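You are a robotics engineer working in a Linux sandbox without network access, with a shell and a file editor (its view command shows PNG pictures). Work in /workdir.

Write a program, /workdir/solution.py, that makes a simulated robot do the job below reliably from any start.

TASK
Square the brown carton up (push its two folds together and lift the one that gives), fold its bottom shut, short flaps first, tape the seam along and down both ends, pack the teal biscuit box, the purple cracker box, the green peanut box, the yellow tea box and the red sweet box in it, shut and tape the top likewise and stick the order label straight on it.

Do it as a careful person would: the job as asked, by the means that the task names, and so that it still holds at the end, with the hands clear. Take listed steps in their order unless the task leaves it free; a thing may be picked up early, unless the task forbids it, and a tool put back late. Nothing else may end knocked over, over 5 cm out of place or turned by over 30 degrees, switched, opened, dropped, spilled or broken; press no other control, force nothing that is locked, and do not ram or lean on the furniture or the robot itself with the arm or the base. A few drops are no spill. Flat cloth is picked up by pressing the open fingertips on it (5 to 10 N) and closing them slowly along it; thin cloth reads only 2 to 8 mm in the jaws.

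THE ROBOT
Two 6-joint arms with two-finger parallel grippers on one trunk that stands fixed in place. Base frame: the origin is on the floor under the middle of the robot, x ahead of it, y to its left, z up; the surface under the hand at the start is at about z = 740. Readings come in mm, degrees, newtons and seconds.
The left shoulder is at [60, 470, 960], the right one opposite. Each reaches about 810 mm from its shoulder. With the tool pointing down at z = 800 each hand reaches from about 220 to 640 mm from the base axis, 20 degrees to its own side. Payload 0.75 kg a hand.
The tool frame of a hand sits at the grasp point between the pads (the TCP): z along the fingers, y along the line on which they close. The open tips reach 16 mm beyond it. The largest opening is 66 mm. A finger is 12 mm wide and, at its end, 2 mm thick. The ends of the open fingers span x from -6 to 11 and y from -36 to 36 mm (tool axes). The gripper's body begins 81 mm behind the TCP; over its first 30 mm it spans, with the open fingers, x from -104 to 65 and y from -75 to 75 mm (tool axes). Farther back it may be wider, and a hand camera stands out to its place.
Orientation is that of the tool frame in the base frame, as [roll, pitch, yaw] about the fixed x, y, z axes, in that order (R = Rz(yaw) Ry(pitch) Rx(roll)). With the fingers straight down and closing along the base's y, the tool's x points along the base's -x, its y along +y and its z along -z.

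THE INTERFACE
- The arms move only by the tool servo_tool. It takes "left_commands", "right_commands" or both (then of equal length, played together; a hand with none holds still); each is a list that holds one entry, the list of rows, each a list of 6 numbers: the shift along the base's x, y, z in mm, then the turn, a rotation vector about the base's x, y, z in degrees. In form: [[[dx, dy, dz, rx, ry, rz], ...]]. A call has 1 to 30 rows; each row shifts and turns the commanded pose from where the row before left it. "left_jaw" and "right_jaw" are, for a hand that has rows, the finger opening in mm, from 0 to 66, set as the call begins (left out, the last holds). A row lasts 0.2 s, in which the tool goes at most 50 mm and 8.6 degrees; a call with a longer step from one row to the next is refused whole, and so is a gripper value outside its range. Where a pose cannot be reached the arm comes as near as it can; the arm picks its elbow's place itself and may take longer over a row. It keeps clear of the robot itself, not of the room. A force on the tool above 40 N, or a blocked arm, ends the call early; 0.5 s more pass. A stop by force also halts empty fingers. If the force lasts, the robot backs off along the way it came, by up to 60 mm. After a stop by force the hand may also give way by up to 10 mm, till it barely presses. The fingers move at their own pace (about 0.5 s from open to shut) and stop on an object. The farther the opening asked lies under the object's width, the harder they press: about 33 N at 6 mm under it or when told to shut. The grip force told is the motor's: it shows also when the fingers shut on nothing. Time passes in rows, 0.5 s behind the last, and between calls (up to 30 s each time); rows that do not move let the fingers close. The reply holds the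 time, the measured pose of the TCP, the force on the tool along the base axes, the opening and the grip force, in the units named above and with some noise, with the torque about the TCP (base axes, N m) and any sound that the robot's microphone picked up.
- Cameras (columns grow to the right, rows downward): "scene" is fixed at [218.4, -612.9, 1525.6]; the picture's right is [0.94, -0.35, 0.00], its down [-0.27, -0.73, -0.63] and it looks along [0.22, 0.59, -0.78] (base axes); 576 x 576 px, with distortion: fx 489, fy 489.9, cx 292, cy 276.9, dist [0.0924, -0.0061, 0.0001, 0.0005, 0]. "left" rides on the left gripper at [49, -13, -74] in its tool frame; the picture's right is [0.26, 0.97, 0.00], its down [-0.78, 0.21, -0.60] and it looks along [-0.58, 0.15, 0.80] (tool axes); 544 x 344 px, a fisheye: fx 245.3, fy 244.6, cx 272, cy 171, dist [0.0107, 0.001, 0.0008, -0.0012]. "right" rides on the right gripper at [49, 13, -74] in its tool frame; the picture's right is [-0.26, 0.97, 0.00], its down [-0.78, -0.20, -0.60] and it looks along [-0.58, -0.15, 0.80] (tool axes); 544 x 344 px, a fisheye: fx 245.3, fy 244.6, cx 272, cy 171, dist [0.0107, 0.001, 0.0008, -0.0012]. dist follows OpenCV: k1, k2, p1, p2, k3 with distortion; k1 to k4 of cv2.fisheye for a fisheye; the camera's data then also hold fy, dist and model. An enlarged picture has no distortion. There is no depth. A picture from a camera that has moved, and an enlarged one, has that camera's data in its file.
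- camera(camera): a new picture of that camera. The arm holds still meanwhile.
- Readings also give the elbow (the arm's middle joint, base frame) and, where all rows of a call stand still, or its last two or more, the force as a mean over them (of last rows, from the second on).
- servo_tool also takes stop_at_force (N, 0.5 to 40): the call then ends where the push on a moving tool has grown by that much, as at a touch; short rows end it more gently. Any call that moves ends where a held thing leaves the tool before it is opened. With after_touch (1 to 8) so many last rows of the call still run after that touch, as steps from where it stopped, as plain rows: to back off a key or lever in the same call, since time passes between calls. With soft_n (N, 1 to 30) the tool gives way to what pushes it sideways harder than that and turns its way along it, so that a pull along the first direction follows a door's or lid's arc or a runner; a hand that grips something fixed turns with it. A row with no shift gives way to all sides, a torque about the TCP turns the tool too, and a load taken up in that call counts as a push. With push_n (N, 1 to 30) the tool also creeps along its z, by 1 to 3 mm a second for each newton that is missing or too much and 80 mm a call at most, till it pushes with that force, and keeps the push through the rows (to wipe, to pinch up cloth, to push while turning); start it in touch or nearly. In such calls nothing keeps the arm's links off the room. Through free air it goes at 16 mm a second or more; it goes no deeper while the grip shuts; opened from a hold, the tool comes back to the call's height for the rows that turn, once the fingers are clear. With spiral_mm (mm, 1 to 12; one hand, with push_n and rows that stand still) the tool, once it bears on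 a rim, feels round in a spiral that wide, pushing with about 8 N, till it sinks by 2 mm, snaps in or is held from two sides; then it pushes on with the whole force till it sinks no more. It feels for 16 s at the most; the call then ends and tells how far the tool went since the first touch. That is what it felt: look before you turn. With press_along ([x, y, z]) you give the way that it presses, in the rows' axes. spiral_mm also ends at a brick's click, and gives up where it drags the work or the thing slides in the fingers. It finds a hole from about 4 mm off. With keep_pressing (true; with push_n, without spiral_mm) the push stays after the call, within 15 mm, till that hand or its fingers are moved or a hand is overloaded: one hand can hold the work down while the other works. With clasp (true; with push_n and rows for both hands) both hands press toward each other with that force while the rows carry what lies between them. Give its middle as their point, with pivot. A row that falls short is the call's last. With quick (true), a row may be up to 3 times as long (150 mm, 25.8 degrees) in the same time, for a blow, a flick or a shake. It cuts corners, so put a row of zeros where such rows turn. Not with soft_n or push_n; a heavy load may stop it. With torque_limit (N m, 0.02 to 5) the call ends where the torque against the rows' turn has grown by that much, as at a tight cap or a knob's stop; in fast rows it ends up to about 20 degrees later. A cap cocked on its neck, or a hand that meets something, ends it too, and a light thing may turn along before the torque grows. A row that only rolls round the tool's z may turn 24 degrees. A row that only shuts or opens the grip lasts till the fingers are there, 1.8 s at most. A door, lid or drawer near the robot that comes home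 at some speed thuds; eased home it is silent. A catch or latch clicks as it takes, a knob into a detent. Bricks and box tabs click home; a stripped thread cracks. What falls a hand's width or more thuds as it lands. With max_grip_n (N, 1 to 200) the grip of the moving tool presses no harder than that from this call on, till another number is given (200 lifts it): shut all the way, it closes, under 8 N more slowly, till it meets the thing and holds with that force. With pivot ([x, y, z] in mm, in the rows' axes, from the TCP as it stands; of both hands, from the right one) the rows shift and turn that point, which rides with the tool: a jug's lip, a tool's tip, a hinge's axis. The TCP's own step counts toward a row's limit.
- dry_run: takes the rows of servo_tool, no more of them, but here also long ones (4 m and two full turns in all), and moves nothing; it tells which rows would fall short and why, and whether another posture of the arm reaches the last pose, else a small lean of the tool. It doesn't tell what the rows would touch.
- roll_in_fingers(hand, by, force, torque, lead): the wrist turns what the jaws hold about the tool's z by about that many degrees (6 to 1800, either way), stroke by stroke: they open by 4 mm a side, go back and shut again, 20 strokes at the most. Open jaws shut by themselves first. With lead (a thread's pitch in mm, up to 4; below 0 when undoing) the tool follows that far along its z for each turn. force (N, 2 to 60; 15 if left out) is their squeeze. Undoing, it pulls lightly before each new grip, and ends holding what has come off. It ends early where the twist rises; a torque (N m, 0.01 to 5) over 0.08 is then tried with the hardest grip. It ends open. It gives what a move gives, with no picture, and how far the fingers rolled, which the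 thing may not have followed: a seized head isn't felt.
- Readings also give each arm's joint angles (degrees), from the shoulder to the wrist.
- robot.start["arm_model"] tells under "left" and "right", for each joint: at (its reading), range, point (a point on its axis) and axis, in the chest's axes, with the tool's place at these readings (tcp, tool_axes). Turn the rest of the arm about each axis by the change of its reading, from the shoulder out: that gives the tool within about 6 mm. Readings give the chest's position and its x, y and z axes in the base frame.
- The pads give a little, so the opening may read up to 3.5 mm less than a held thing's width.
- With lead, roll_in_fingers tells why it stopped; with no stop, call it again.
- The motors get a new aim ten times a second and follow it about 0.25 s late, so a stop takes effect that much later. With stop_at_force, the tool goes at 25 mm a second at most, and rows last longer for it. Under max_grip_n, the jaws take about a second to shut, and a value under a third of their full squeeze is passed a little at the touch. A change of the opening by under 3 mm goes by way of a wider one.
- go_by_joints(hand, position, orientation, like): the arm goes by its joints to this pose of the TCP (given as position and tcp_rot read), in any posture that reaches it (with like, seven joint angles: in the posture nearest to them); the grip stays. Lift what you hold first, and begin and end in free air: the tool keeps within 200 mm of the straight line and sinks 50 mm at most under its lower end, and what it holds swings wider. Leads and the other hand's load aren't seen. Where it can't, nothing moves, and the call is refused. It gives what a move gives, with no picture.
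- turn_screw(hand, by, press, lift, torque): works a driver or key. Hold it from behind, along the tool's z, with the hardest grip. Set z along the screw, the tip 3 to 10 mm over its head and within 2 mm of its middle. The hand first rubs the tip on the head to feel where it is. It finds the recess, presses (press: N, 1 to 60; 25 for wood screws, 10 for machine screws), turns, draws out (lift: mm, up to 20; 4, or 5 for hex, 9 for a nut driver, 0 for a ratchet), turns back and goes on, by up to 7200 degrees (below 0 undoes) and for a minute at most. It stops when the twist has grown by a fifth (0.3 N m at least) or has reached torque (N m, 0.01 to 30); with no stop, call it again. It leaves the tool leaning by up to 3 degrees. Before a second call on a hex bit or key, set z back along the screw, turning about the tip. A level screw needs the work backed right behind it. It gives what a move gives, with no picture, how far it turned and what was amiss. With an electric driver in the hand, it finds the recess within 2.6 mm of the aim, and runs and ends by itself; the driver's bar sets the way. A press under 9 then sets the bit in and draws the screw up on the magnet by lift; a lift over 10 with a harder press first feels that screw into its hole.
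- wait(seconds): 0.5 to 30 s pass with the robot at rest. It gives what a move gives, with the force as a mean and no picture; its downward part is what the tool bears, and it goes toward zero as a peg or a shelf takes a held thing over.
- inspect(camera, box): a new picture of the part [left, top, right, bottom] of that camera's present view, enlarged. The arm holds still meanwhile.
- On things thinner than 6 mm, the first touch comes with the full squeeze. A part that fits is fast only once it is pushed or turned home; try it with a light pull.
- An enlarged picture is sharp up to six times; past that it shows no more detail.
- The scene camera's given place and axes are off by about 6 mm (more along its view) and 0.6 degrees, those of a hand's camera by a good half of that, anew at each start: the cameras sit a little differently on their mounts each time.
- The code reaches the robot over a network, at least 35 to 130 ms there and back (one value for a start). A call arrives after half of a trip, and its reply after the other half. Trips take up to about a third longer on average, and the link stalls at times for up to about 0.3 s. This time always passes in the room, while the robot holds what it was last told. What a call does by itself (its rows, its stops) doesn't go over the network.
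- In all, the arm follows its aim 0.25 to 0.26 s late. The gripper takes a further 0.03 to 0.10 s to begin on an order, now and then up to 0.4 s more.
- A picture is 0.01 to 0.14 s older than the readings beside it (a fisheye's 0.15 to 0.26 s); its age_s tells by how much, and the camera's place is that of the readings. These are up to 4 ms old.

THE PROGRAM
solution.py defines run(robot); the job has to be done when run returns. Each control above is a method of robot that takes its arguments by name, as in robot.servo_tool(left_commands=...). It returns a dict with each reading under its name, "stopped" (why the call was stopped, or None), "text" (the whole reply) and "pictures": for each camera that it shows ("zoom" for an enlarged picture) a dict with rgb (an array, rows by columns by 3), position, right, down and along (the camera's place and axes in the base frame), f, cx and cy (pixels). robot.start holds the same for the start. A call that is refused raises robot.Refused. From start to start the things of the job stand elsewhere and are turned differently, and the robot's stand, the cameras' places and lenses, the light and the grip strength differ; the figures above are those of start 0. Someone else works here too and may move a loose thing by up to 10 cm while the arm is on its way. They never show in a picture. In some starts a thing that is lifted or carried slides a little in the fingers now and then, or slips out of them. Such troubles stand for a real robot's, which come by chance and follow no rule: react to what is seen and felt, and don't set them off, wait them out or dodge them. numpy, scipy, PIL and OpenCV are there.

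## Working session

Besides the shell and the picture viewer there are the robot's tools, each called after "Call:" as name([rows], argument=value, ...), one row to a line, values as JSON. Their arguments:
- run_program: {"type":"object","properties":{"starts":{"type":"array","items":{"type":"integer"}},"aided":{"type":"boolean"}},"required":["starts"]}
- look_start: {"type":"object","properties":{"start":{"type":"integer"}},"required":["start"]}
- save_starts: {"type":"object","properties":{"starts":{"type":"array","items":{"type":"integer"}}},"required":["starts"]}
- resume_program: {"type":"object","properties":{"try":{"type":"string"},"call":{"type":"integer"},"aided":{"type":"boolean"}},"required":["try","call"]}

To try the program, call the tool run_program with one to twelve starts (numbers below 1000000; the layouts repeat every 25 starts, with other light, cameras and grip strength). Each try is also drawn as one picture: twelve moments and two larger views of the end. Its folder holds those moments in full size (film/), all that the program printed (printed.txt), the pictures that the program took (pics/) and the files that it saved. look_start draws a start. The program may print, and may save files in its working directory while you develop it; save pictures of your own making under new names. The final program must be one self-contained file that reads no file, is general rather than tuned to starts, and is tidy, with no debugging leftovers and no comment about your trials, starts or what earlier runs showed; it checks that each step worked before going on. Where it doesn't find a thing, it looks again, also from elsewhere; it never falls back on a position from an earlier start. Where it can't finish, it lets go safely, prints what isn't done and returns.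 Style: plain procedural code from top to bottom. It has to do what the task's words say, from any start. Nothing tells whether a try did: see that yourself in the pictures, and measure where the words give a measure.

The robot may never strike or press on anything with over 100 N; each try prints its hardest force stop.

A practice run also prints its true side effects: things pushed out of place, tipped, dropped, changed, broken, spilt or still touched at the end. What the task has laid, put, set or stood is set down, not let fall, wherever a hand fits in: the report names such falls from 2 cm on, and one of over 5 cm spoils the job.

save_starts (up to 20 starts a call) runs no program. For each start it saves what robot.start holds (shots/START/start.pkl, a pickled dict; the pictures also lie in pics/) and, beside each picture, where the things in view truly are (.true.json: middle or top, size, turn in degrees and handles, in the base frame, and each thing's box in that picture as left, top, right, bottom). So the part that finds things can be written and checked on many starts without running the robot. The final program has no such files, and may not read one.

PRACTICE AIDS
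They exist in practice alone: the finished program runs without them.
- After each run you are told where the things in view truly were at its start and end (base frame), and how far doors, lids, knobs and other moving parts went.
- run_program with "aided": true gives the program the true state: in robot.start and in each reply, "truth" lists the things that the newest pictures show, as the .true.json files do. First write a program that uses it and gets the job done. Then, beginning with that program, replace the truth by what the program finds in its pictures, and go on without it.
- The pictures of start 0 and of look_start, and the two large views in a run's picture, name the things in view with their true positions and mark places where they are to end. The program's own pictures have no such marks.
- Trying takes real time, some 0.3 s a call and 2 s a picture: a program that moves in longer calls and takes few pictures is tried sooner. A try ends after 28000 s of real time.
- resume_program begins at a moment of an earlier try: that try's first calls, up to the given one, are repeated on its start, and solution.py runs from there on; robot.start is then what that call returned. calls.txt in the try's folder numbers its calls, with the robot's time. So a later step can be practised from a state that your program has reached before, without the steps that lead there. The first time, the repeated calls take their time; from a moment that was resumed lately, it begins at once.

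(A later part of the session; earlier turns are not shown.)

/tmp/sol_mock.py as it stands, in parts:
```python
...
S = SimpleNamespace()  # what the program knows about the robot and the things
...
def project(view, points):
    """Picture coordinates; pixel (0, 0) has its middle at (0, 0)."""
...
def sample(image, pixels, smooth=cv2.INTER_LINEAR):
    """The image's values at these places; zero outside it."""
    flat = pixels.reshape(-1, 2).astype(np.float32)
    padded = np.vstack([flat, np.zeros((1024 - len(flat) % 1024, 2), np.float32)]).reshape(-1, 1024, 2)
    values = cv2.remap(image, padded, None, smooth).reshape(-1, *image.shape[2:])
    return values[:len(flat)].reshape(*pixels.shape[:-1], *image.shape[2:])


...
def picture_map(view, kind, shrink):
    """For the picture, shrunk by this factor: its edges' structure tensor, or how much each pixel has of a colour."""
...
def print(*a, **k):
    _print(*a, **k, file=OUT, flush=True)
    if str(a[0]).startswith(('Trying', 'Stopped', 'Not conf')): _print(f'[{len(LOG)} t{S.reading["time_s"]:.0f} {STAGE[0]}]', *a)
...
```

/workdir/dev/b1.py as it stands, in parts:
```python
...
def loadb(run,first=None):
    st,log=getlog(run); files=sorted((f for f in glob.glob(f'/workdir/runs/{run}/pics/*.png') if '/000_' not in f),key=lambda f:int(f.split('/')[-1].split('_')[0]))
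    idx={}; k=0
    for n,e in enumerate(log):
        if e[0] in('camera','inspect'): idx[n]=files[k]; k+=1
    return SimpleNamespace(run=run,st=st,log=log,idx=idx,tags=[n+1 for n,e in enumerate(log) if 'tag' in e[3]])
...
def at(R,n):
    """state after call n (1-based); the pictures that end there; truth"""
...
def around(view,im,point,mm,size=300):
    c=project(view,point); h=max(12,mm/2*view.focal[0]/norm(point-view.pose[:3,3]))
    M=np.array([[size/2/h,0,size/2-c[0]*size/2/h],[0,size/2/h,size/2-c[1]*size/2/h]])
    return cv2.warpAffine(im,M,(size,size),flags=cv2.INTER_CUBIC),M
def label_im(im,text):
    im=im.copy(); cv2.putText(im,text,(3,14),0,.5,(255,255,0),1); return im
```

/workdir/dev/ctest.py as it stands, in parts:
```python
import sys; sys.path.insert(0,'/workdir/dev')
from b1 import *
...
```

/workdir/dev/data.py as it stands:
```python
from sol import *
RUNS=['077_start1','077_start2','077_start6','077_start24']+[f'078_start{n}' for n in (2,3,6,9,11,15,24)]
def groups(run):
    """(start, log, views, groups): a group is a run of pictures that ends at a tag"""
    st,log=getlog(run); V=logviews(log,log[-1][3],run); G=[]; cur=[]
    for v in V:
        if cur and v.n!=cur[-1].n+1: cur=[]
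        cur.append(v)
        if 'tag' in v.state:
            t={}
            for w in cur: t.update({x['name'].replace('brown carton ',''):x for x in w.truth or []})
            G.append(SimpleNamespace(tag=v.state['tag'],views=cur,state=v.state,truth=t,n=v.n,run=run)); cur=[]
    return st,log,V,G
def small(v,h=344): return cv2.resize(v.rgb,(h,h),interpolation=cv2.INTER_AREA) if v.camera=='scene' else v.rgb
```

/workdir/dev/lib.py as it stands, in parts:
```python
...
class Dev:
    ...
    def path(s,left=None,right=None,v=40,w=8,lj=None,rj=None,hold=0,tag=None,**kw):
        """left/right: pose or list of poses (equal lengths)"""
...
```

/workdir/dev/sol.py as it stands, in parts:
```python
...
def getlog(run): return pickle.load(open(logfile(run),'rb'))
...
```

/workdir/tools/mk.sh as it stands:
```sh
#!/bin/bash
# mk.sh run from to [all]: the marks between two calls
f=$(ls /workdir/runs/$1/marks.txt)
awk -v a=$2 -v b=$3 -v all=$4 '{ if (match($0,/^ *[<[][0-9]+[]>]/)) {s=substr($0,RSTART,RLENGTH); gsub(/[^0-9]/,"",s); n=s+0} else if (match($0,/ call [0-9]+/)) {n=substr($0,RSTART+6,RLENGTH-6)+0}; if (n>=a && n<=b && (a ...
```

View /workdir/view/m.png

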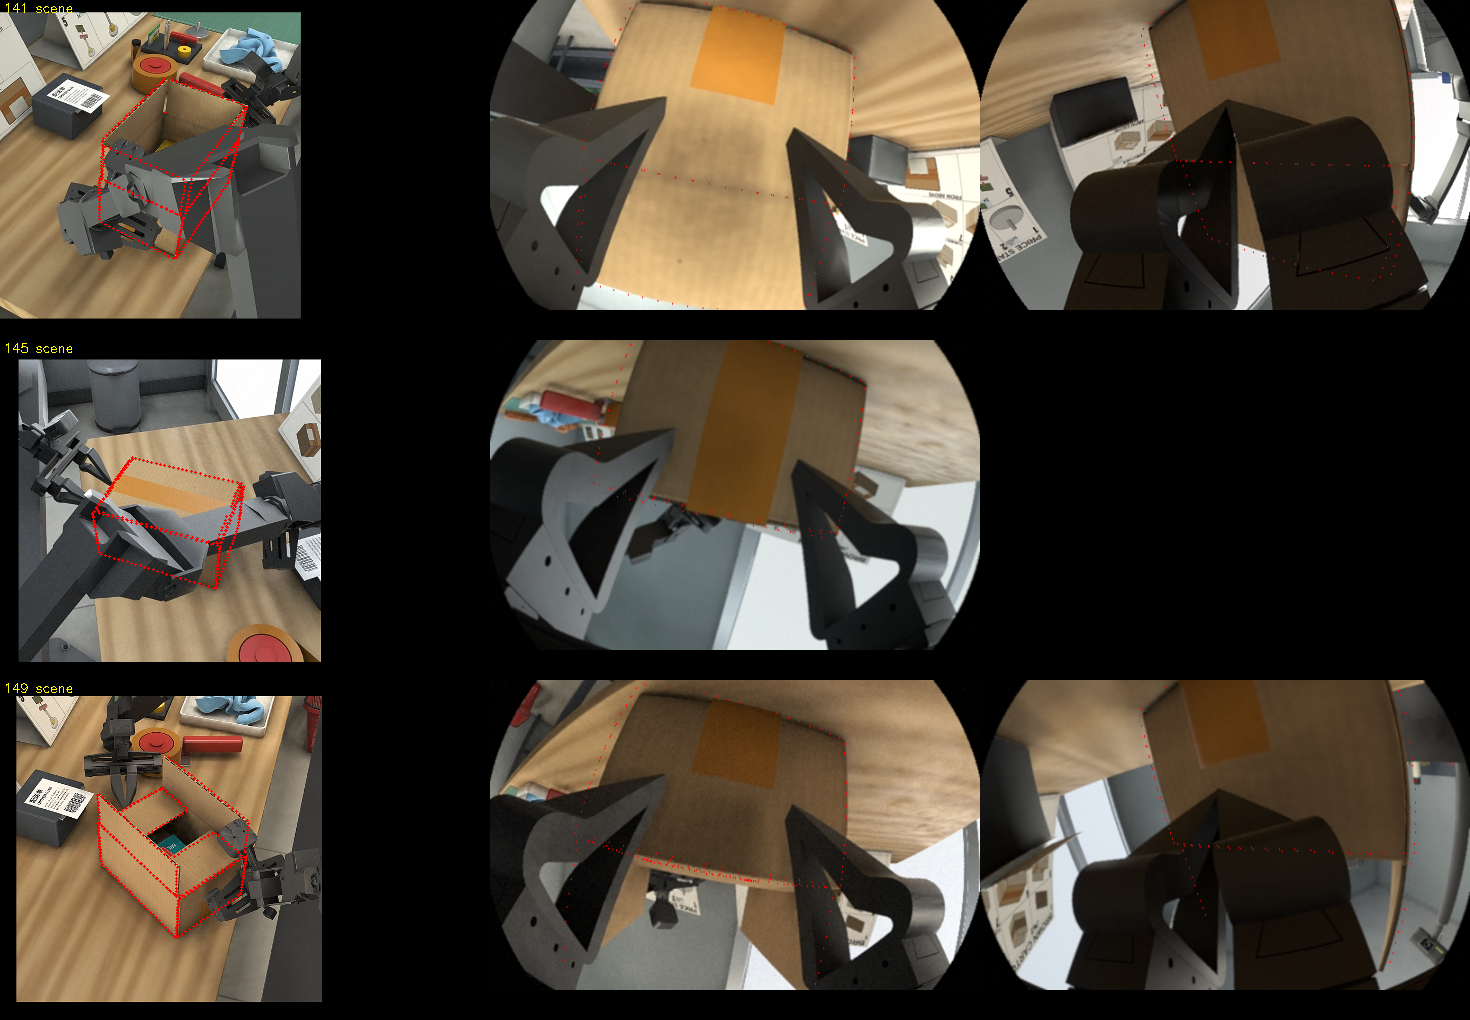

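```bash
cd /workdir && tools/mk.sh 081_start138 365 402 | cut -c1-170; echo; tools/mk.sh 081_start145 535 650 | grep -v "== recover\|== pack_box" | cut -c1-170; echo; tools/mk.sh 081_start142 395 432 all | cut -c1-170; echo;  tools/mk.sh 081_start139 465 511 all | cut -c1-170
```

```text
  <368> carton sr ok [57, 59, 64] 0.40/0.7 0.93/0.6 [ 407. -201.] h127 legs 0 [0, 0, 0, 0] moved -16,14,-0 err -1,-7,1.7 TRUE h125 legs 0 [0, 0, 1, 0] 0.8s
== pack_box [] call 368 t 659 cpu 108
== pull_nearer ['green'] call 368 t 659 cpu 108
  <373> green sl NO [45, 19, 16] 0.69/0.9 0.24/0.7 0.09/0.7 [635.  86.] h-111 moved 0,0,0 err 4,-9,-5.0 0.7s
Trying again: the green box is not where it was.
== recover [] call 373 t 668 cpu 109
  <379> green s NO [32, 26, 13] 0.67/0.7 0.24/0.6 0.12/0.6 [635.  86.] h-111 moved 0,0,0 err 4,-9,-5.0 0.5s
== peer [] call 379 t 678 cpu 109
  <384> green ls NO [4, 2, 3] 0.83/0.2 0.00/0.0 0.00/0.0 [635.  86.] h-111 moved 0,0,0 err 4,-9,-5.0 1.2s
== peer [] call 384 t 691 cpu 111
  <389> green rs NO [3, 4, 3] 0.73/0.2 0.00/0.0 1.00/0.0 [635.  86.] h-111 moved 0,0,0 err 4,-9,-5.0 1.3s
== peer [] call 389 t 700 cpu 112
  <394> green ls NO [0, 2, 3] 0.82/0.1 0.00/0.0 0.00/0.0 [635.  86.] h-111 moved 0,0,0 err 4,-9,-5.0 1.2s
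== peer [] call 394 t 712 cpu 114
  <399> green rs NO [1, 2, 0] 0.63/0.1 0.00/0.0 1.00/0.0 [635.  86.] h-111 moved 0,0,0 err 4,-9,-5.0 1.4s
Trying again: the green box was not found.
== recover [] call 399 t 721 cpu 116
  <402> green s NO [32, 26, 13] 0.66/0.7 0.24/0.6 0.12/0.6 [635.  86.] h-111 moved 0,0,0 err 4,-9,-5.0 0.5s
== peer [] call 402 t 724 cpu 116

== peer [] call 538 t 882 cpu 126
  <542> carton sl ok [86, 86, 86] 0.45/0.7 0.92/0.7 [372.   0.] h89 legs 0 [0, 0, 0, 0] moved -0,-1,0 err -8,4,1.6 TRUE h87 legs 0 [0, 0, 0, 0] 0.8s
== pick_box ['left', 'red'] call 542 t 894 cpu 127
  <546> red sl ok [36, 37, 48] 0.36/0.7 0.89/0.5 0.09/0.5 [451. 261.] h83 END moved 1,-4,86 err -5,-2,86.0 0.6s
Trying again: the red box is not where it was.
== pick_box ['left', 'red'] call 551 t 908 cpu 130
  <555> red sl ok [61, 40, 50] 0.40/0.8 0.87/0.6 0.09/0.6 [450. 264.] h-5 END moved -0,4,-88 err -6,1,-1.8 0.6s
Trying again: the red box is not where it was.
== pick_box ['left', 'red'] call 560 t 924 cpu 132
  <564> red sl ok [43, 38, 46] 0.33/0.8 0.90/0.6 0.10/0.6 [452. 257.] h-97 END moved 2,-7,-92 err -4,-6,86.2 0.6s
Trying again: the red box is not where it was.
== pick_box ['left', 'red'] call 569 t 944 cpu 134
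  <573> red sl ok [41, 39, 54] 0.34/0.8 0.98/0.6 0.02/0.6 [444. 265.] h-109 END moved -8,8,-13 err -12,2,73.6 0.6s
Trying again: the fingers missed the red box.
  <587> red sl ok [70, 43, 29] 0.58/0.8 0.89/0.7 0.05/0.7 [450. 266.] h176 moved 6,1,-74 err -6,3,-0.6 0.6s
== pick_box ['left', 'red'] call 587 t 967 cpu 136
  <591> red sl ok [38, 37, 50] 0.37/0.7 0.90/0.5 0.09/0.5 [451. 260.] h-96 END moved 1,-5,88 err -5,-3,87.2 0.7s
Trying again: the red box is not where it was.
== pick_box ['left', 'red'] call 596 t 981 cpu 138
  <600> red sl ok [42, 40, 47] 0.24/0.8 1.00/0.6 0.00/0.6 [444. 265.] h-90 END moved -7,5,6 err -12,2,-86.5 0.6s
Trying again: the fingers missed the red box.
  <616> red sl ok [70, 43, 30] 0.58/0.8 0.90/0.7 0.04/0.7 [449. 266.] h-2 moved 5,0,88 err -7,3,1.3 0.6s
== pick_box ['left', 'red'] call 616 t 1006 cpu 140
  <620> red sl ok [33, 39, 51] 0.37/0.7 0.91/0.5 0.07/0.5 [448. 260.] h-96 END moved -1,-5,-94 err -8,-3,87.2 0.6s
Trying again: the red box is not where it was.
== pick_box ['left', 'red'] call 625 t 1020 cpu 142
  <629> red sl ok [41, 39, 45] 0.46/0.6 1.00/0.4 0.00/0.4 [446. 267.] h-106 END moved -2,6,-10 err -10,4,76.8 0.7s
Trying again: the fingers missed the red box.
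  <641> red sl ok [68, 43, 29] 0.56/0.8 0.86/0.7 0.07/0.7 [451. 266.] h-2 moved 4,-0,104 err -5,3,0.7 0.5s
== pick_box ['left', 'red'] call 641 t 1042 cpu 143
  <645> red sl ok [35, 36, 44] 0.53/0.4 0.88/0.4 0.09/0.4 [445. 268.] h-10 moved -6,2,-7 err -11,5,-6.7 0.7s

  <396> green slr ok [135, 92, 25] 0.74/0.9 0.78/0.8 0.01/0.8 [341.  87.] h-118 moved -4,-3,-1 err 4,2,0.0 0.8s
[401] gripped |R [ 231 -142   24] e[ 3 -2  0] r1 F[-2  4  2] w44
[402] lifted |R [ 229 -136   94] e[ 2 -1  2] r0 F[  9 -18  -5] w44
  <406> carton sr ok [82, 78, 82] 0.47/0.6 0.92/0.5 [ 387. -153.] h129 legs 0 [0, 0, 0, 0] moved -0,-0,0 err 3,5,0.3 TRUE h128 legs 0 [0, 0, 1, 0] 0.8s
[408] in |R [-25 -44 104] e[-1  0  2] r0 F[ 1 -2  4] w44
[409] down |R [-26 -44  58] e[-2  0  1] r0 F[ 1 -3  3] w44
[410] pushed |R [ 38 -44  58] e[1 0 1] r0 F[-1  7  3] w44
[412] released |R [ 37 -45  59] e[ 1 -1  2] r0 F[-1  6  1] w56
     area scene green 40
     area right green 71
== peer [] call 416 t 747 cpu 123
     area right green 3852
  <420> carton sr ok [94, 94, 95] 0.50/0.6 0.91/0.6 [ 386. -149.] h129 legs 0 [0, 0, 0, 0] moved -1,4,0 err 3,5,0.0 TRUE h129 legs 0 [0, 0, 1, 0] 0.8s
== pack_box [] call 420 t 753 cpu 124
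== pull_nearer ['yellow'] call 420 t 753 cpu 124
  <424> yellow sl ok [100, 57, 13] 0.69/0.9 0.77/0.7 0.41/0.7 [677. 149.] h79 moved 1,-1,0 err 5,2,-0.5 0.7s
[428] pressed |L [  15 -445   38] e[ 1 -1 -3] r0 F[12  4 10] w5
[429] dragged |L [ 140 -442   38] e[  7 -10  -3] r1 F[-8 -6 -2] w5
  <431> yellow s NO [-1, 1, 0] 0.64/0.2 0.00/0.0 0.00/0.0 [593. 235.] h79 moved 0,0,0 err -146,-2,69.5 0.5s
== peer [] call 431 t 770 cpu 126

[467] gripped |L [  43 -189   30] e[ 0 -1 -2] r1 F[0 1 6] w50
[468] lifted |L [  46 -188  100] e[ 1 -2 -2] r0 F[-2 -1 -8] w50
  <472> carton sl ok [101, 100, 101] 0.51/0.7 0.91/0.6 [400.  46.] h114 legs 0 [0, 0, 0, 0] moved 1,-2,0 err 11,-1,-0.4 TRUE h115 legs 0 [0, 1, 1, 1] 0.7s
[474] in |L [-22 -43 103] e[1 1 1] r0 F[-2  0  4] w50
[475] down |L [-24 -44  59] e[0 0 2] r0 F[-2  0  4] w50
[476] pushed |L [ 36 -44  58] e[-1  0  1] r1 F[-15  -1  -7] w50
[478] released |L [ 36 -44  58] e[0 0 1] r0 F[-4 -1 -4] w63
     area scene yellow 1041
  <482> carton sl ok [106, 105, 107] 0.51/0.7 0.90/0.6 [400.  46.] h114 legs 0 [0, 0, 0, 0] moved 0,-1,0 err 12,-1,-0.3 TRUE h115 legs 0 [0, 1, 1, 1] 0.8s
== pack_box [] call 482 t 883 cpu 185
== pick_box ['left', 'purple'] call 482 t 883 cpu 185
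  <487> purple sl ok [149, 113, 29] 0.77/0.8 0.85/0.7 0.00/0.7 [386. 257.] h11 moved 0,0,0 err 7,4,-0.2 0.7s
[491] gripped |L [207 -35  30] e[0 1 0] r0 F[1 0 5] w46
[492] lifted |L [205 -40 100] e[-1  0  1] r0 F[-1  0 -7] w46
  <496> carton sl ok [98, 98, 98] 0.50/0.6 0.92/0.5 [400.  46.] h114 legs 0 [0, 0, 0, 0] moved -0,1,0 err 11,-0,-0.4 TRUE h115 legs 0 [0, 1, 1, 1] 0.8s
[500] in |L [-26 -44 103] e[-2  0 -1] r0 F[-2 -1 -7] w46
[501] down |L [-25 -44  62] e[0 0 3] r0 F[-3 -1  4] w46
[502] released |L [-25 -44  61] e[0 0 2] r0 F[-1  0  3] w59
     area scene purple 141
     area left purple 0
== peer [] call 506 t 920 cpu 187
     area left purple 4921
  <510> carton sl ok [106, 106, 106] 0.51/0.7 0.90/0.6 [400.  46.] h114 legs 0 [0, 0, 0, 0] moved 0,0,0 err 10,-1,-0.7 TRUE h115 legs 0 [0, 1, 1, 1] 0.8s
== pack_box [] call 510 t 930 cpu 188
== pull_nearer ['red'] call 510 t 930 cpu 189
== best_place [] call 510 t 930 cpu 189
Trying again: there is no good place for the carton.
== recover [] call 510 t 930 cpu 201
```

```bash
cd /workdir && for r in 081_start139 081_start146 081_start130 081_start129 081_start137 081_start132 081_start147 081_start141 081_start145 081_start149 080_start104 080_start105 080_start107 080_start110; do echo "-- $r"; grep -A7 "== pull_nearer" runs/$r/marks.txt | grep -E "pull_nearer|pressed|dragged|^  <" | grep -v "carton s" | cut -c1-135 | awk '/pull_nearer/{if(p==$0)next; p=$0} {print}' | grep -B1 -A3 --no-group-separator "pressed" | grep -v "^==" | head -24; done
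```

```text
-- 081_start139
  <325> green s ok [105, 68, 23] 0.77/0.7 0.77/0.6 0.01/0.6 [613.  90.] h-5 moved -1,1,0 err 11,5,0.0 0.6s
[329] pressed |L [ 123 -289   28] e[ 0 -3 -1] r0 F[ 6 10  9] w5
[330] dragged |L [ 127 -241   29] e[ 2  0 -1] r1 F[ -8 -12  -1] w4
  <332> green s ok [88, 53, 26] 0.76/0.6 0.70/0.6 0.00/0.6 [566.  95.] h-4 moved -3,1,1 err 11,4,1.0 0.5s
  <336> red sl ok [104, 50, 21] 0.70/1.0 0.89/0.9 0.02/0.9 [663. 239.] h-79 moved -1,-0,1 err 10,5,0.8 0.6s
[341] pressed |L [ 220 -292   23] e[-2 -2  3] r1 F[ 2 10 10] w4
[342] dragged |L [ 354 -264   20] e[14 -1  1] r1 F[ 0 -3  1] w4
  <346> red sl NO [2, 3, 22] 0.70/0.9 0.00/0.6 0.00/0.6 [640. 357.] h-79 moved 0,0,0 err -27,-221,62.8 0.6s
  <351> red ls ok [63, 62, 55] 0.53/0.8 0.98/0.6 0.00/0.6 [ 220. -292.] h-87 moved -420,-649,-7 err -447,-870,55.4 1.0s
-- 081_start146
  <371> red sl ok [121, 45, 32] 0.67/1.2 0.88/1.0 0.03/1.0 [665. 106.] h4 moved -1,-0,1 err -2,-9,-0.3 0.6s
[376] pressed |L [ 141 -256   20] e[-1 -1 -2] r0 F[0 2 6] w4
[377] dragged |L [ 217 -161   21] e[-1  0 -1] r0 F[ -4 -10  -1] w4
  <381> red sl ok [126, 48, 31] 0.66/1.1 0.93/1.0 0.04/1.0 [589. 199.] h0 moved -2,-1,-4 err -1,-9,-1.0 0.6s
-- 081_start130
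  <284> teal s NO [0, 0, 0] 0.83/0.0 0.00/0.0 0.00/0.0 [392. 160.] h6 moved 0,0,0 err 3,0,-0.4 0.6s
[287] pressed |L [161 -95  37] e[-1  0  2] r0 F[ 5  5 12] w4
[288] dragged |L [158 -50  37] e[0 0 2] r0 F[-4 -9  0] w4
  <290> teal s NO [9, 8, 5] 0.68/0.1 0.98/0.0 0.00/0.0 [347. 156.] h6 moved 0,0,0 err 1,0,0.6 0.5s
  <297> teal ls ok [246, 206, 106] 0.78/1.4 0.82/1.2 0.00/1.2 [348. 160.] h5 moved 1,4,-1 err 2,4,-0.2 1.6s
  <303> teal sl ok [55, 40, 12] 0.62/0.5 0.60/0.5 0.06/0.5 [343. 162.] h2 moved -5,1,-3 err -3,6,-3.4 0.8s
[306] pressed |L [132  10  36] e[ 0 -2  1] r0 F[ 6  4 10] w3
[307] dragged |L [170 -13  36] e[1 0 1] r0 F[-7 -4 -1] w3
  <311> teal sl ok [55, 42, 11] 0.64/0.5 0.73/0.4 0.03/0.4 [367. 197.] h6 moved -1,-3,5 err -2,2,0.4 0.7s
  <317> teal sl ok [152, 111, 58] 0.84/0.7 0.88/0.7 0.00/0.7 [370. 196.] h6 moved 3,-1,0 err 1,1,0.4 0.8s
  <341> green sl ok [61, 46, 36] 0.68/0.5 0.84/0.4 0.01/0.4 [643.  80.] h45 moved -3,2,-2 err -5,4,-2.4 0.7s
[347] pressed |L [  62 -278   33] e[-1 -1  1] r1 F[ 2  5 10] w5
[348] dragged |L [ 146 -189   33] e[1 1 1] r0 F[-5 -9 -1] w5
  <352> green sl ok [58, 43, 26] 0.70/0.4 0.78/0.3 0.03/0.3 [558. 167.] h46 moved -1,1,1 err -5,5,-1.4 0.7s
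  <356> yellow sl ok [133, 105, 57] 0.69/0.9 0.92/0.7 0.08/0.7 [647. 250.] h90 moved -4,-1,3 err -1,2,-1.1 0.7s
[359] pressed |L [ 284 -307   35] e[ 0  0 -1] r0 F[2 4 9] w5
[360] dragged |L [ 352 -204   34] e[ 3  2 -1] r1 F[-4 -9 -1] w5
  <364> yellow sl ok [127, 110, 77] 0.64/0.8 0.89/0.7 0.03/0.7 [548. 319.] h93 moved -1,0,3 err -0,1,0.0 0.7s
-- 081_start129
-- 081_start137
-- 081_start132
-- 081_start147
-- 081_start141
  <345> green sl ok [91, 63, 30] 0.77/0.6 0.79/0.5 0.01/0.5 [578.  97.] h49 moved -1,1,1 err -0,-1,-1.4 0.7s
[349] pressed |L [  92 -230   30] e[-1 -1  0] r0 F[ 2  2 10] w5
[350] dragged |L [ 165 -133   30] e[-1  1  0] r0 F[-6 -9 -1] w5
  <354> green sl ok [102, 71, 37] 0.77/0.8 0.75/0.6 0.02/0.6 [487. 175.] h50 moved -1,-2,1 err 0,-1,0.6 0.6s
  <358> green sl ok [153, 111, 68] 0.79/0.9 0.82/0.8 0.01/0.8 [488. 174.] h50 moved 1,-1,0 err 1,-2,0.6 0.6s
-- 081_start145
  <360> teal s NO [11, 11, 2] 0.80/0.2 0.16/0.1 0.32/0.1 [360. 173.] h1 moved 0,0,0 err -6,-2,3.8 0.5s
[363] pressed |L [193 -53  33] e[-2 -1  1] r1 F[ 4  4 14] w3
[364] dragged |L [180 -10  33] e[1 0 1] r0 F[-4 -7  0] w3
  <366> teal s ok [61, 50, 23] 0.77/0.4 0.80/0.3 0.09/0.3 [316. 166.] h2 moved -1,8,1 err -7,4,5.6 0.5s
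  <372> teal sl ok [147, 111, 72] 0.77/0.8 0.87/0.6 0.00/0.6 [316. 164.] h-2 moved 0,-2,-4 err -7,2,1.6 0.7s
  <393> red sl ok [97, 41, 10] 0.66/1.1 0.81/0.9 0.07/0.9 [596.  55.] h-99 moved 1,-2,2 err -6,1,0.0 0.6s
[398] pressed |L [  83 -255   20] e[1 0 1] r0 F[0 1 6] w4
[399] dragged |L [  89 -211   21] e[ 1 -1  1] r1 F[ -7 -12   1] w4
  <403> red sl ok [92, 42, 10] 0.68/1.0 0.76/0.9 0.11/0.9 [552.  62.] h-98 moved 1,-0,1 err -6,1,0.3 0.6s
  <407> red sl ok [125, 71, 28] 0.72/1.3 0.81/1.1 0.09/1.1 [552.  62.] h-98 moved 0,0,0 err -6,1,0.3 0.6s
-- 081_start149
  <419> red sl ok [48, 29, 16] 0.79/0.4 0.96/0.3 0.02/0.3 [575.  46.] h31 moved 1,0,1 err 8,-1,-0.1 0.6s
[424] pressed |L [  65 -221   21] e[ 0  0 -1] r0 F[ 1  6 10] w4
[425] dragged |L [ 175 -168   21] e[ 2  0 -1] r0 F[ -4 -11  -2] w4
  <429> red sl ok [32, 21, -3] 0.75/0.3 0.96/0.2 0.02/0.2 [548. 165.] h32 moved -0,2,1 err 8,-1,1.2 0.7s
  <433> red sl ok [121, 97, 68] 0.77/1.0 0.96/0.8 0.01/0.8 [547. 165.] h31 moved -1,0,-1 err 7,-1,-0.1 0.7s
-- 080_start104
-- 080_start105
  <319> green sl ok [79] 0.66/0.7 0.71/0.6 0.01/0.6 [646.  81.] h48 moved -1,-0,1 err -2,5,0.6 0.5s
[325] pressed |L [  25 -331   32] e[ 0 -2 -1] r1 F[ 5 11 10] w4
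[326] dragged |L [  49 -210   32] e[-1  1 -1] r0 F[-7 -9 -1] w4
  <330> green sl ok [60, 32] 0.67/0.6 0.58/0.5 0.04/0.5 [524.  95.] h48 moved -3,-2,0 err -3,6,1.6 0.6s
  <334> green sl ok [112] 0.75/0.9 0.61/0.8 0.05/0.8 [527.  93.] h47 moved 3,-1,-1 err -0,4,0.6 0.4s
[337] pressed |L [  79 -247   29] e[-1 -2  2] r1 F[ 6 10 10] w4
[338] dragged |L [ 103 -206   29] e[ 0 -1  2] r0 F[ -6 -11   1] w4
  <342> green sl ok [65, 56] 0.75/0.6 0.55/0.5 0.07/0.5 [485. 113.] h45 moved -1,-0,-2 err -1,5,-1.4 0.6s
  <346> green sl ok [64] 0.67/0.7 0.55/0.6 0.06/0.6 [485. 110.] h46 moved -0,-2,1 err -1,2,-0.4 0.4s
  <372> yellow sl ok [122] 0.70/0.9 0.83/0.7 0.28/0.7 [646. 252.] h-90 moved -2,0,1 err -2,4,-0.9 0.4s
[375] pressed |L [ 241 -377   34] e[-1 -1 -1] r0 F[1 3 9] w4
[376] dragged |L [ 320 -283   35] e[ 2  0 -1] r1 F[-5 -9 -2] w4
  <380> yellow sl ok [115, 72] 0.70/0.9 0.78/0.7 0.32/0.7 [548. 322.] h-88 moved -0,1,2 err -1,4,0.2 0.5s
  <384> yellow sl ok [130] 0.77/0.9 0.83/0.8 0.28/0.8 [549. 322.] h-88 moved 1,0,0 err -0,4,0.2 0.4s
-- 080_start107
-- 080_start110
  <334> green sl ok [52] 0.63/0.5 0.68/0.4 0.02/0.4 [692. 192.] h-76 moved -2,-2,-1 err -1,6,-1.3 0.4s
[338] pressed |L [ 272 -314   27] e[ 1 -3 -3] r0 F[ 3 13  9] w4
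[339] dragged |L [ 294 -192   28] e[-2  2 -2] r1 F[-3 -9 -3] w4
  <343> green sl ok [52, 37] 0.66/0.5 0.72/0.3 0.02/0.3 [576. 235.] h-76 moved -4,0,0 err -2,5,-2.3 0.5s
  <347> green sl ok [93] 0.74/0.7 0.76/0.6 0.01/0.6 [577. 236.] h-74 moved 1,0,2 err -1,6,-0.3 0.4s
```

```bash
cd /workdir && cat > /tmp/v2.py <<'EOF'
import sys; sys.path.insert(0,'/workdir/dev')
from b1 import *
ims=[]
for run,n,name in (('081_start142',424,'yellow'),('081_start142',431,'yellow'),('081_start138',373,'green'),('081_start145',546,'red')):
    R=loadb(run); V=at(R,n); T=S.place[name]
    for v in V:
        im=around(v,v.rgb,T[:3,3],330 if n==431 else 220,300)[0]
        ims.append(label_im(im,f'{run[-3:]}:{n} {v.camera}'))
        if name=='green': 
            m=picture_map(v,'green',1); ims.append(around(v,np.uint8(m*255),T[:3,3],220,300)[0]); px=project(v,T[:3,3]+np.array([(0,0,17),(10,0,17),(0,20,17)])); c=sample(v.rgb,px)*S.gains[v.camera]; print(v.camera,c.round(),cv2.cvtColor(np.float32(c[None]),cv2.COLOR_RGB2HSV).round(2),S.gains[v.camera])
put(ims,5)
EOF
timeout 300 python3 /tmp/v2.py
```

```text
scene [[162. 163. 148.]
 [206. 199. 177.]
 [173. 173. 157.]] [[[ 63.7   0.1 162.7]
  [ 44.6   0.1 206.1]
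  [ 58.3   0.1 173.5]]] [1.2 1.  0.9]
left [[ 0.  0.  0.]
 [55. 64. 55.]
 [ 0.  0.  0.]] [[[  0.    0.    0. ]
  [116.3   0.1  63.5]
  [  0.    0.    0. ]]] [1.2 1.1 1. ]
```

View /workdir/view/m.png

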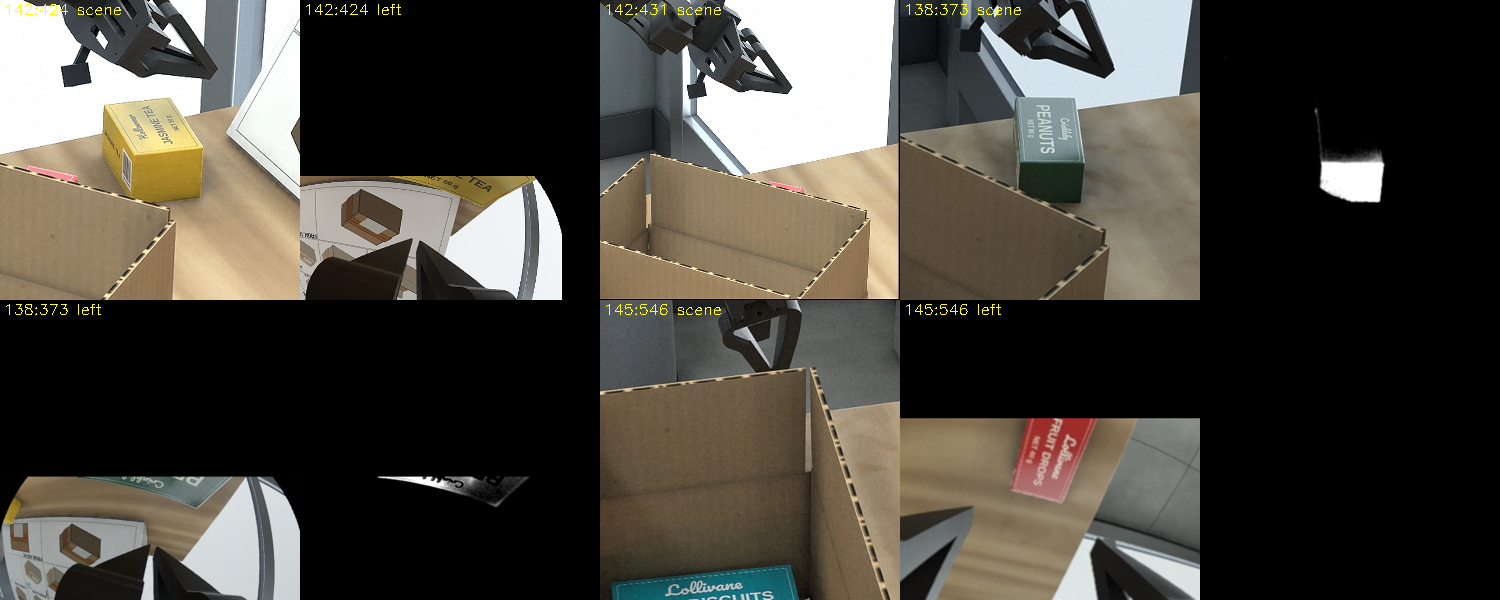

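```bash
cd /workdir && cat > /tmp/g1.py <<'EOF'
import sys; sys.path.insert(0,'/workdir/dev')
from b1 import *
np.set_printoptions(precision=0,suppress=True)
st,log=getlog('081_start149')
print([ (n+1,e[0]) for n,e in enumerate(log)][570:585]); print(open('/workdir/dev/tail.py').read()[:1500])
EOF
timeout 300 python3 /tmp/g1.py; grep -n "go_by_joints" runs/081_start149/calls.txt | tail -12 | cut -c1-330;  grep -n "go_by_joints" runs/081_start132/calls.txt | tail -22 | cut -c1-330 | grep -i "refus"; tools/mk.sh 081_start147 535 566 all | cut -c1-170; tools/mk.sh 081_start129 590 660 all | cut -c1-170 | grep -v "^  <"
```

```text
[(571, 'servo_tool'), (572, 'servo_tool'), (573, 'servo_tool'), (574, 'servo_tool'), (575, 'inspect'), (576, 'wait'), (577, 'camera'), (578, 'wait'), (579, 'camera'), (580, 'servo_tool'), (581, 'servo_tool'), (582, 'servo_tool'), (583, 'servo_tool'), (584, 'servo_tool'), (585, 'servo_tool')]


# ======== dev tail
import atexit, pickle, glob, copy, sys
np.set_printoptions(precision=1, suppress=True, linewidth=200)
LOG = []
TRUTH = {}
MOCK = [False]
_call = call
def snapshot(): return {k: v if k in ('scene', 'random') else dict(v) if k in ('room', 'load') else copy.deepcopy(v) for k, v in vars(S).items() if k != 'robot'}
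def note(r):
    if 'truth' in r:
        TRUTH.clear(); TRUTH.update({t['name'].replace('brown carton ', ''): t for t in r['truth']})
def call(name, **kw):
    r = _call(name, **kw); note(r); LOG.append((name, kw, {**r, 'pictures': {k: {a: b for a, b in p.items() if a != 'rgb'} for k, p in r.get('pictures', {}).items()}}, snapshot()))
    if r.get('stopped'): print(f'  [{len(LOG)}] STOP', r['stopped'])
    return r
def save_log():
    if hasattr(S, 'scene'):
        for e in LOG:
            if 'scene' in e[3]: e[3]['scene'].maps = {}
    if not MOCK[0] and hasattr(S, 'robot'): pickle.dump((FIRST[0] or S.robot.start, LOG), open('log2.pkl', 'wb'))
FIRST = [None]
atexit.register(save_log)
def resume(robot, run, n):
    st, log = pickle.load(open(logfile(run), 'rb'))
    FIRST[0] = st; LOG[:] = log[:n]; vars(S).update(copy.deepcopy(log[n - 1][3])); S.robot = robot
    for e in LOG: note(e[2])
    vars(S).setdefault('load', dict.fromkeys(ARMS, EMPTY))
    if log[n - 1][2].get('stopped'):
        for a in ARMS:
            if a + '_commands' in log[n - 1][1]: restart_from_reading(a)
    if MOCK[0]: robot.sync(S, LOG)
def show(tag='', arms=ARMS, W=np.ey
389:389 756.3 s go_by_joints
457:457 855.4 s go_by_joints
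460:460 861.8 s go_by_joints
472:472 879.8 s go_by_joints
475:475 888.2 s go_by_joints
510:510 971.0 s go_by_joints
523:523 991.6 s go_by_joints
526:526 1000.7 s go_by_joints
527:527 1001.5 s go_by_joints
531:531 1006.3 s go_by_joints
542:542 1026.5 s go_by_joints
568:568 1066.8 s go_by_joints
  <535> held gun 84 [array([0.7, 1.2]), array([0.4, 0.9])] [-48.5 -17.1 -11.7] beta 52
[537] landed |L [ 82   1 119] e[-2  1  4] r1 F[ 1  0 26] w62 |R [-136  -21  302] e[-2 -1 -1] r0 F[-1 -2  8] w22 >>heard: rip
[538] first half |L [ 82   1 119] e[-2  1  4] r1 F[-1  0 29] w62 |R [-88 -20 302] e[-4  0 -1] r1 F[ -2 -11   4] w22 >>heard: rip
[543] steady |L [ 58 -64 120] e[-2 -2  5] r1 F[ 2 -1 30] w0 |R [-86 -19 302] e[-3  1 -1] r0 F[-2 -6  2] w22
[544] second half |L [ 57 -64 120] e[-3 -2  5] r1 F[ 3  0 30] w0 |R [ 60 -22 302] e[-5 -2 -1] r1 F[-3  8  1] w22 >>heard: rip, rip, rip, rip
  <549> held gun 64 [array([0.7, 0.5]), array([1. , 0.4])] [-49.2 -18.  -10.3] beta 49
  [550] STOP stopped in row 1 (right hand): the force on the tool passed its limit at 40 N (the readings are from after the stop); the commanded pose is now the measured 
Trying again: the right arm was stopped: stopped in row 1 (right hand): the force on the tool passed its limit at 40 N (the readings are from after the stop); the command
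== recover [] call 550 t 984 cpu 116
== put_gun_back [] call 553 t 990 cpu 116
  [554] STOP stopped in row 3 (right hand): the force on the tool passed its limit at 40 N (the readings are from after the stop); the commanded pose is now the measured 
Trying again: the right arm was stopped: stopped in row 3 (right hand): the force on the tool passed its limit at 40 N (the readings are from after the stop); the command
== recover [] call 554 t 991 cpu 116
== put_gun_back [] call 557 t 997 cpu 116
  [558] STOP stopped in row 3 (right hand): the force on the tool passed its limit at 40 N (the readings are from after the stop); the commanded pose is now the measured 
Trying again: the right arm was stopped: stopped in row 3 (right hand): the force on the tool passed its limit at 40 N (the readings are from after the stop); the command
== recover [] call 558 t 998 cpu 116
== put_gun_back [] call 561 t 1004 cpu 116
  [562] STOP stopped in row 3 (right hand): the force on the tool passed its limit at 40 N (the readings are from after the stop); the commanded pose is now the measured 
Stopped: the right arm was stopped: stopped in row 3 (right hand): the force on the tool passed its limit at 40 N (the readings are from after the stop); the commanded po
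== recover [] call 562 t 1005 cpu 116
== put_gun_back [] call 565 t 1010 cpu 116
== best_place [] call 593 t 1059 cpu 188
   -> [415.  90.] 100
== slide_carton [] call 593 t 1059 cpu 191
Trying again: the arms were stopped: out of reach.
== recover [] call 605 t 1078 cpu 192
== best_place [] call 617 t 1096 cpu 194
   -> [415.  90.] 100
== slide_carton [] call 617 t 1096 cpu 199
Trying again: the arms were stopped: out of reach.
== recover [] call 628 t 1116 cpu 200
== best_place [] call 642 t 1136 cpu 202
   -> [415.  90.] 100
== slide_carton [] call 642 t 1136 cpu 206
Trying again: the arms were stopped: out of reach.
== recover [] call 653 t 1154 cpu 207
```

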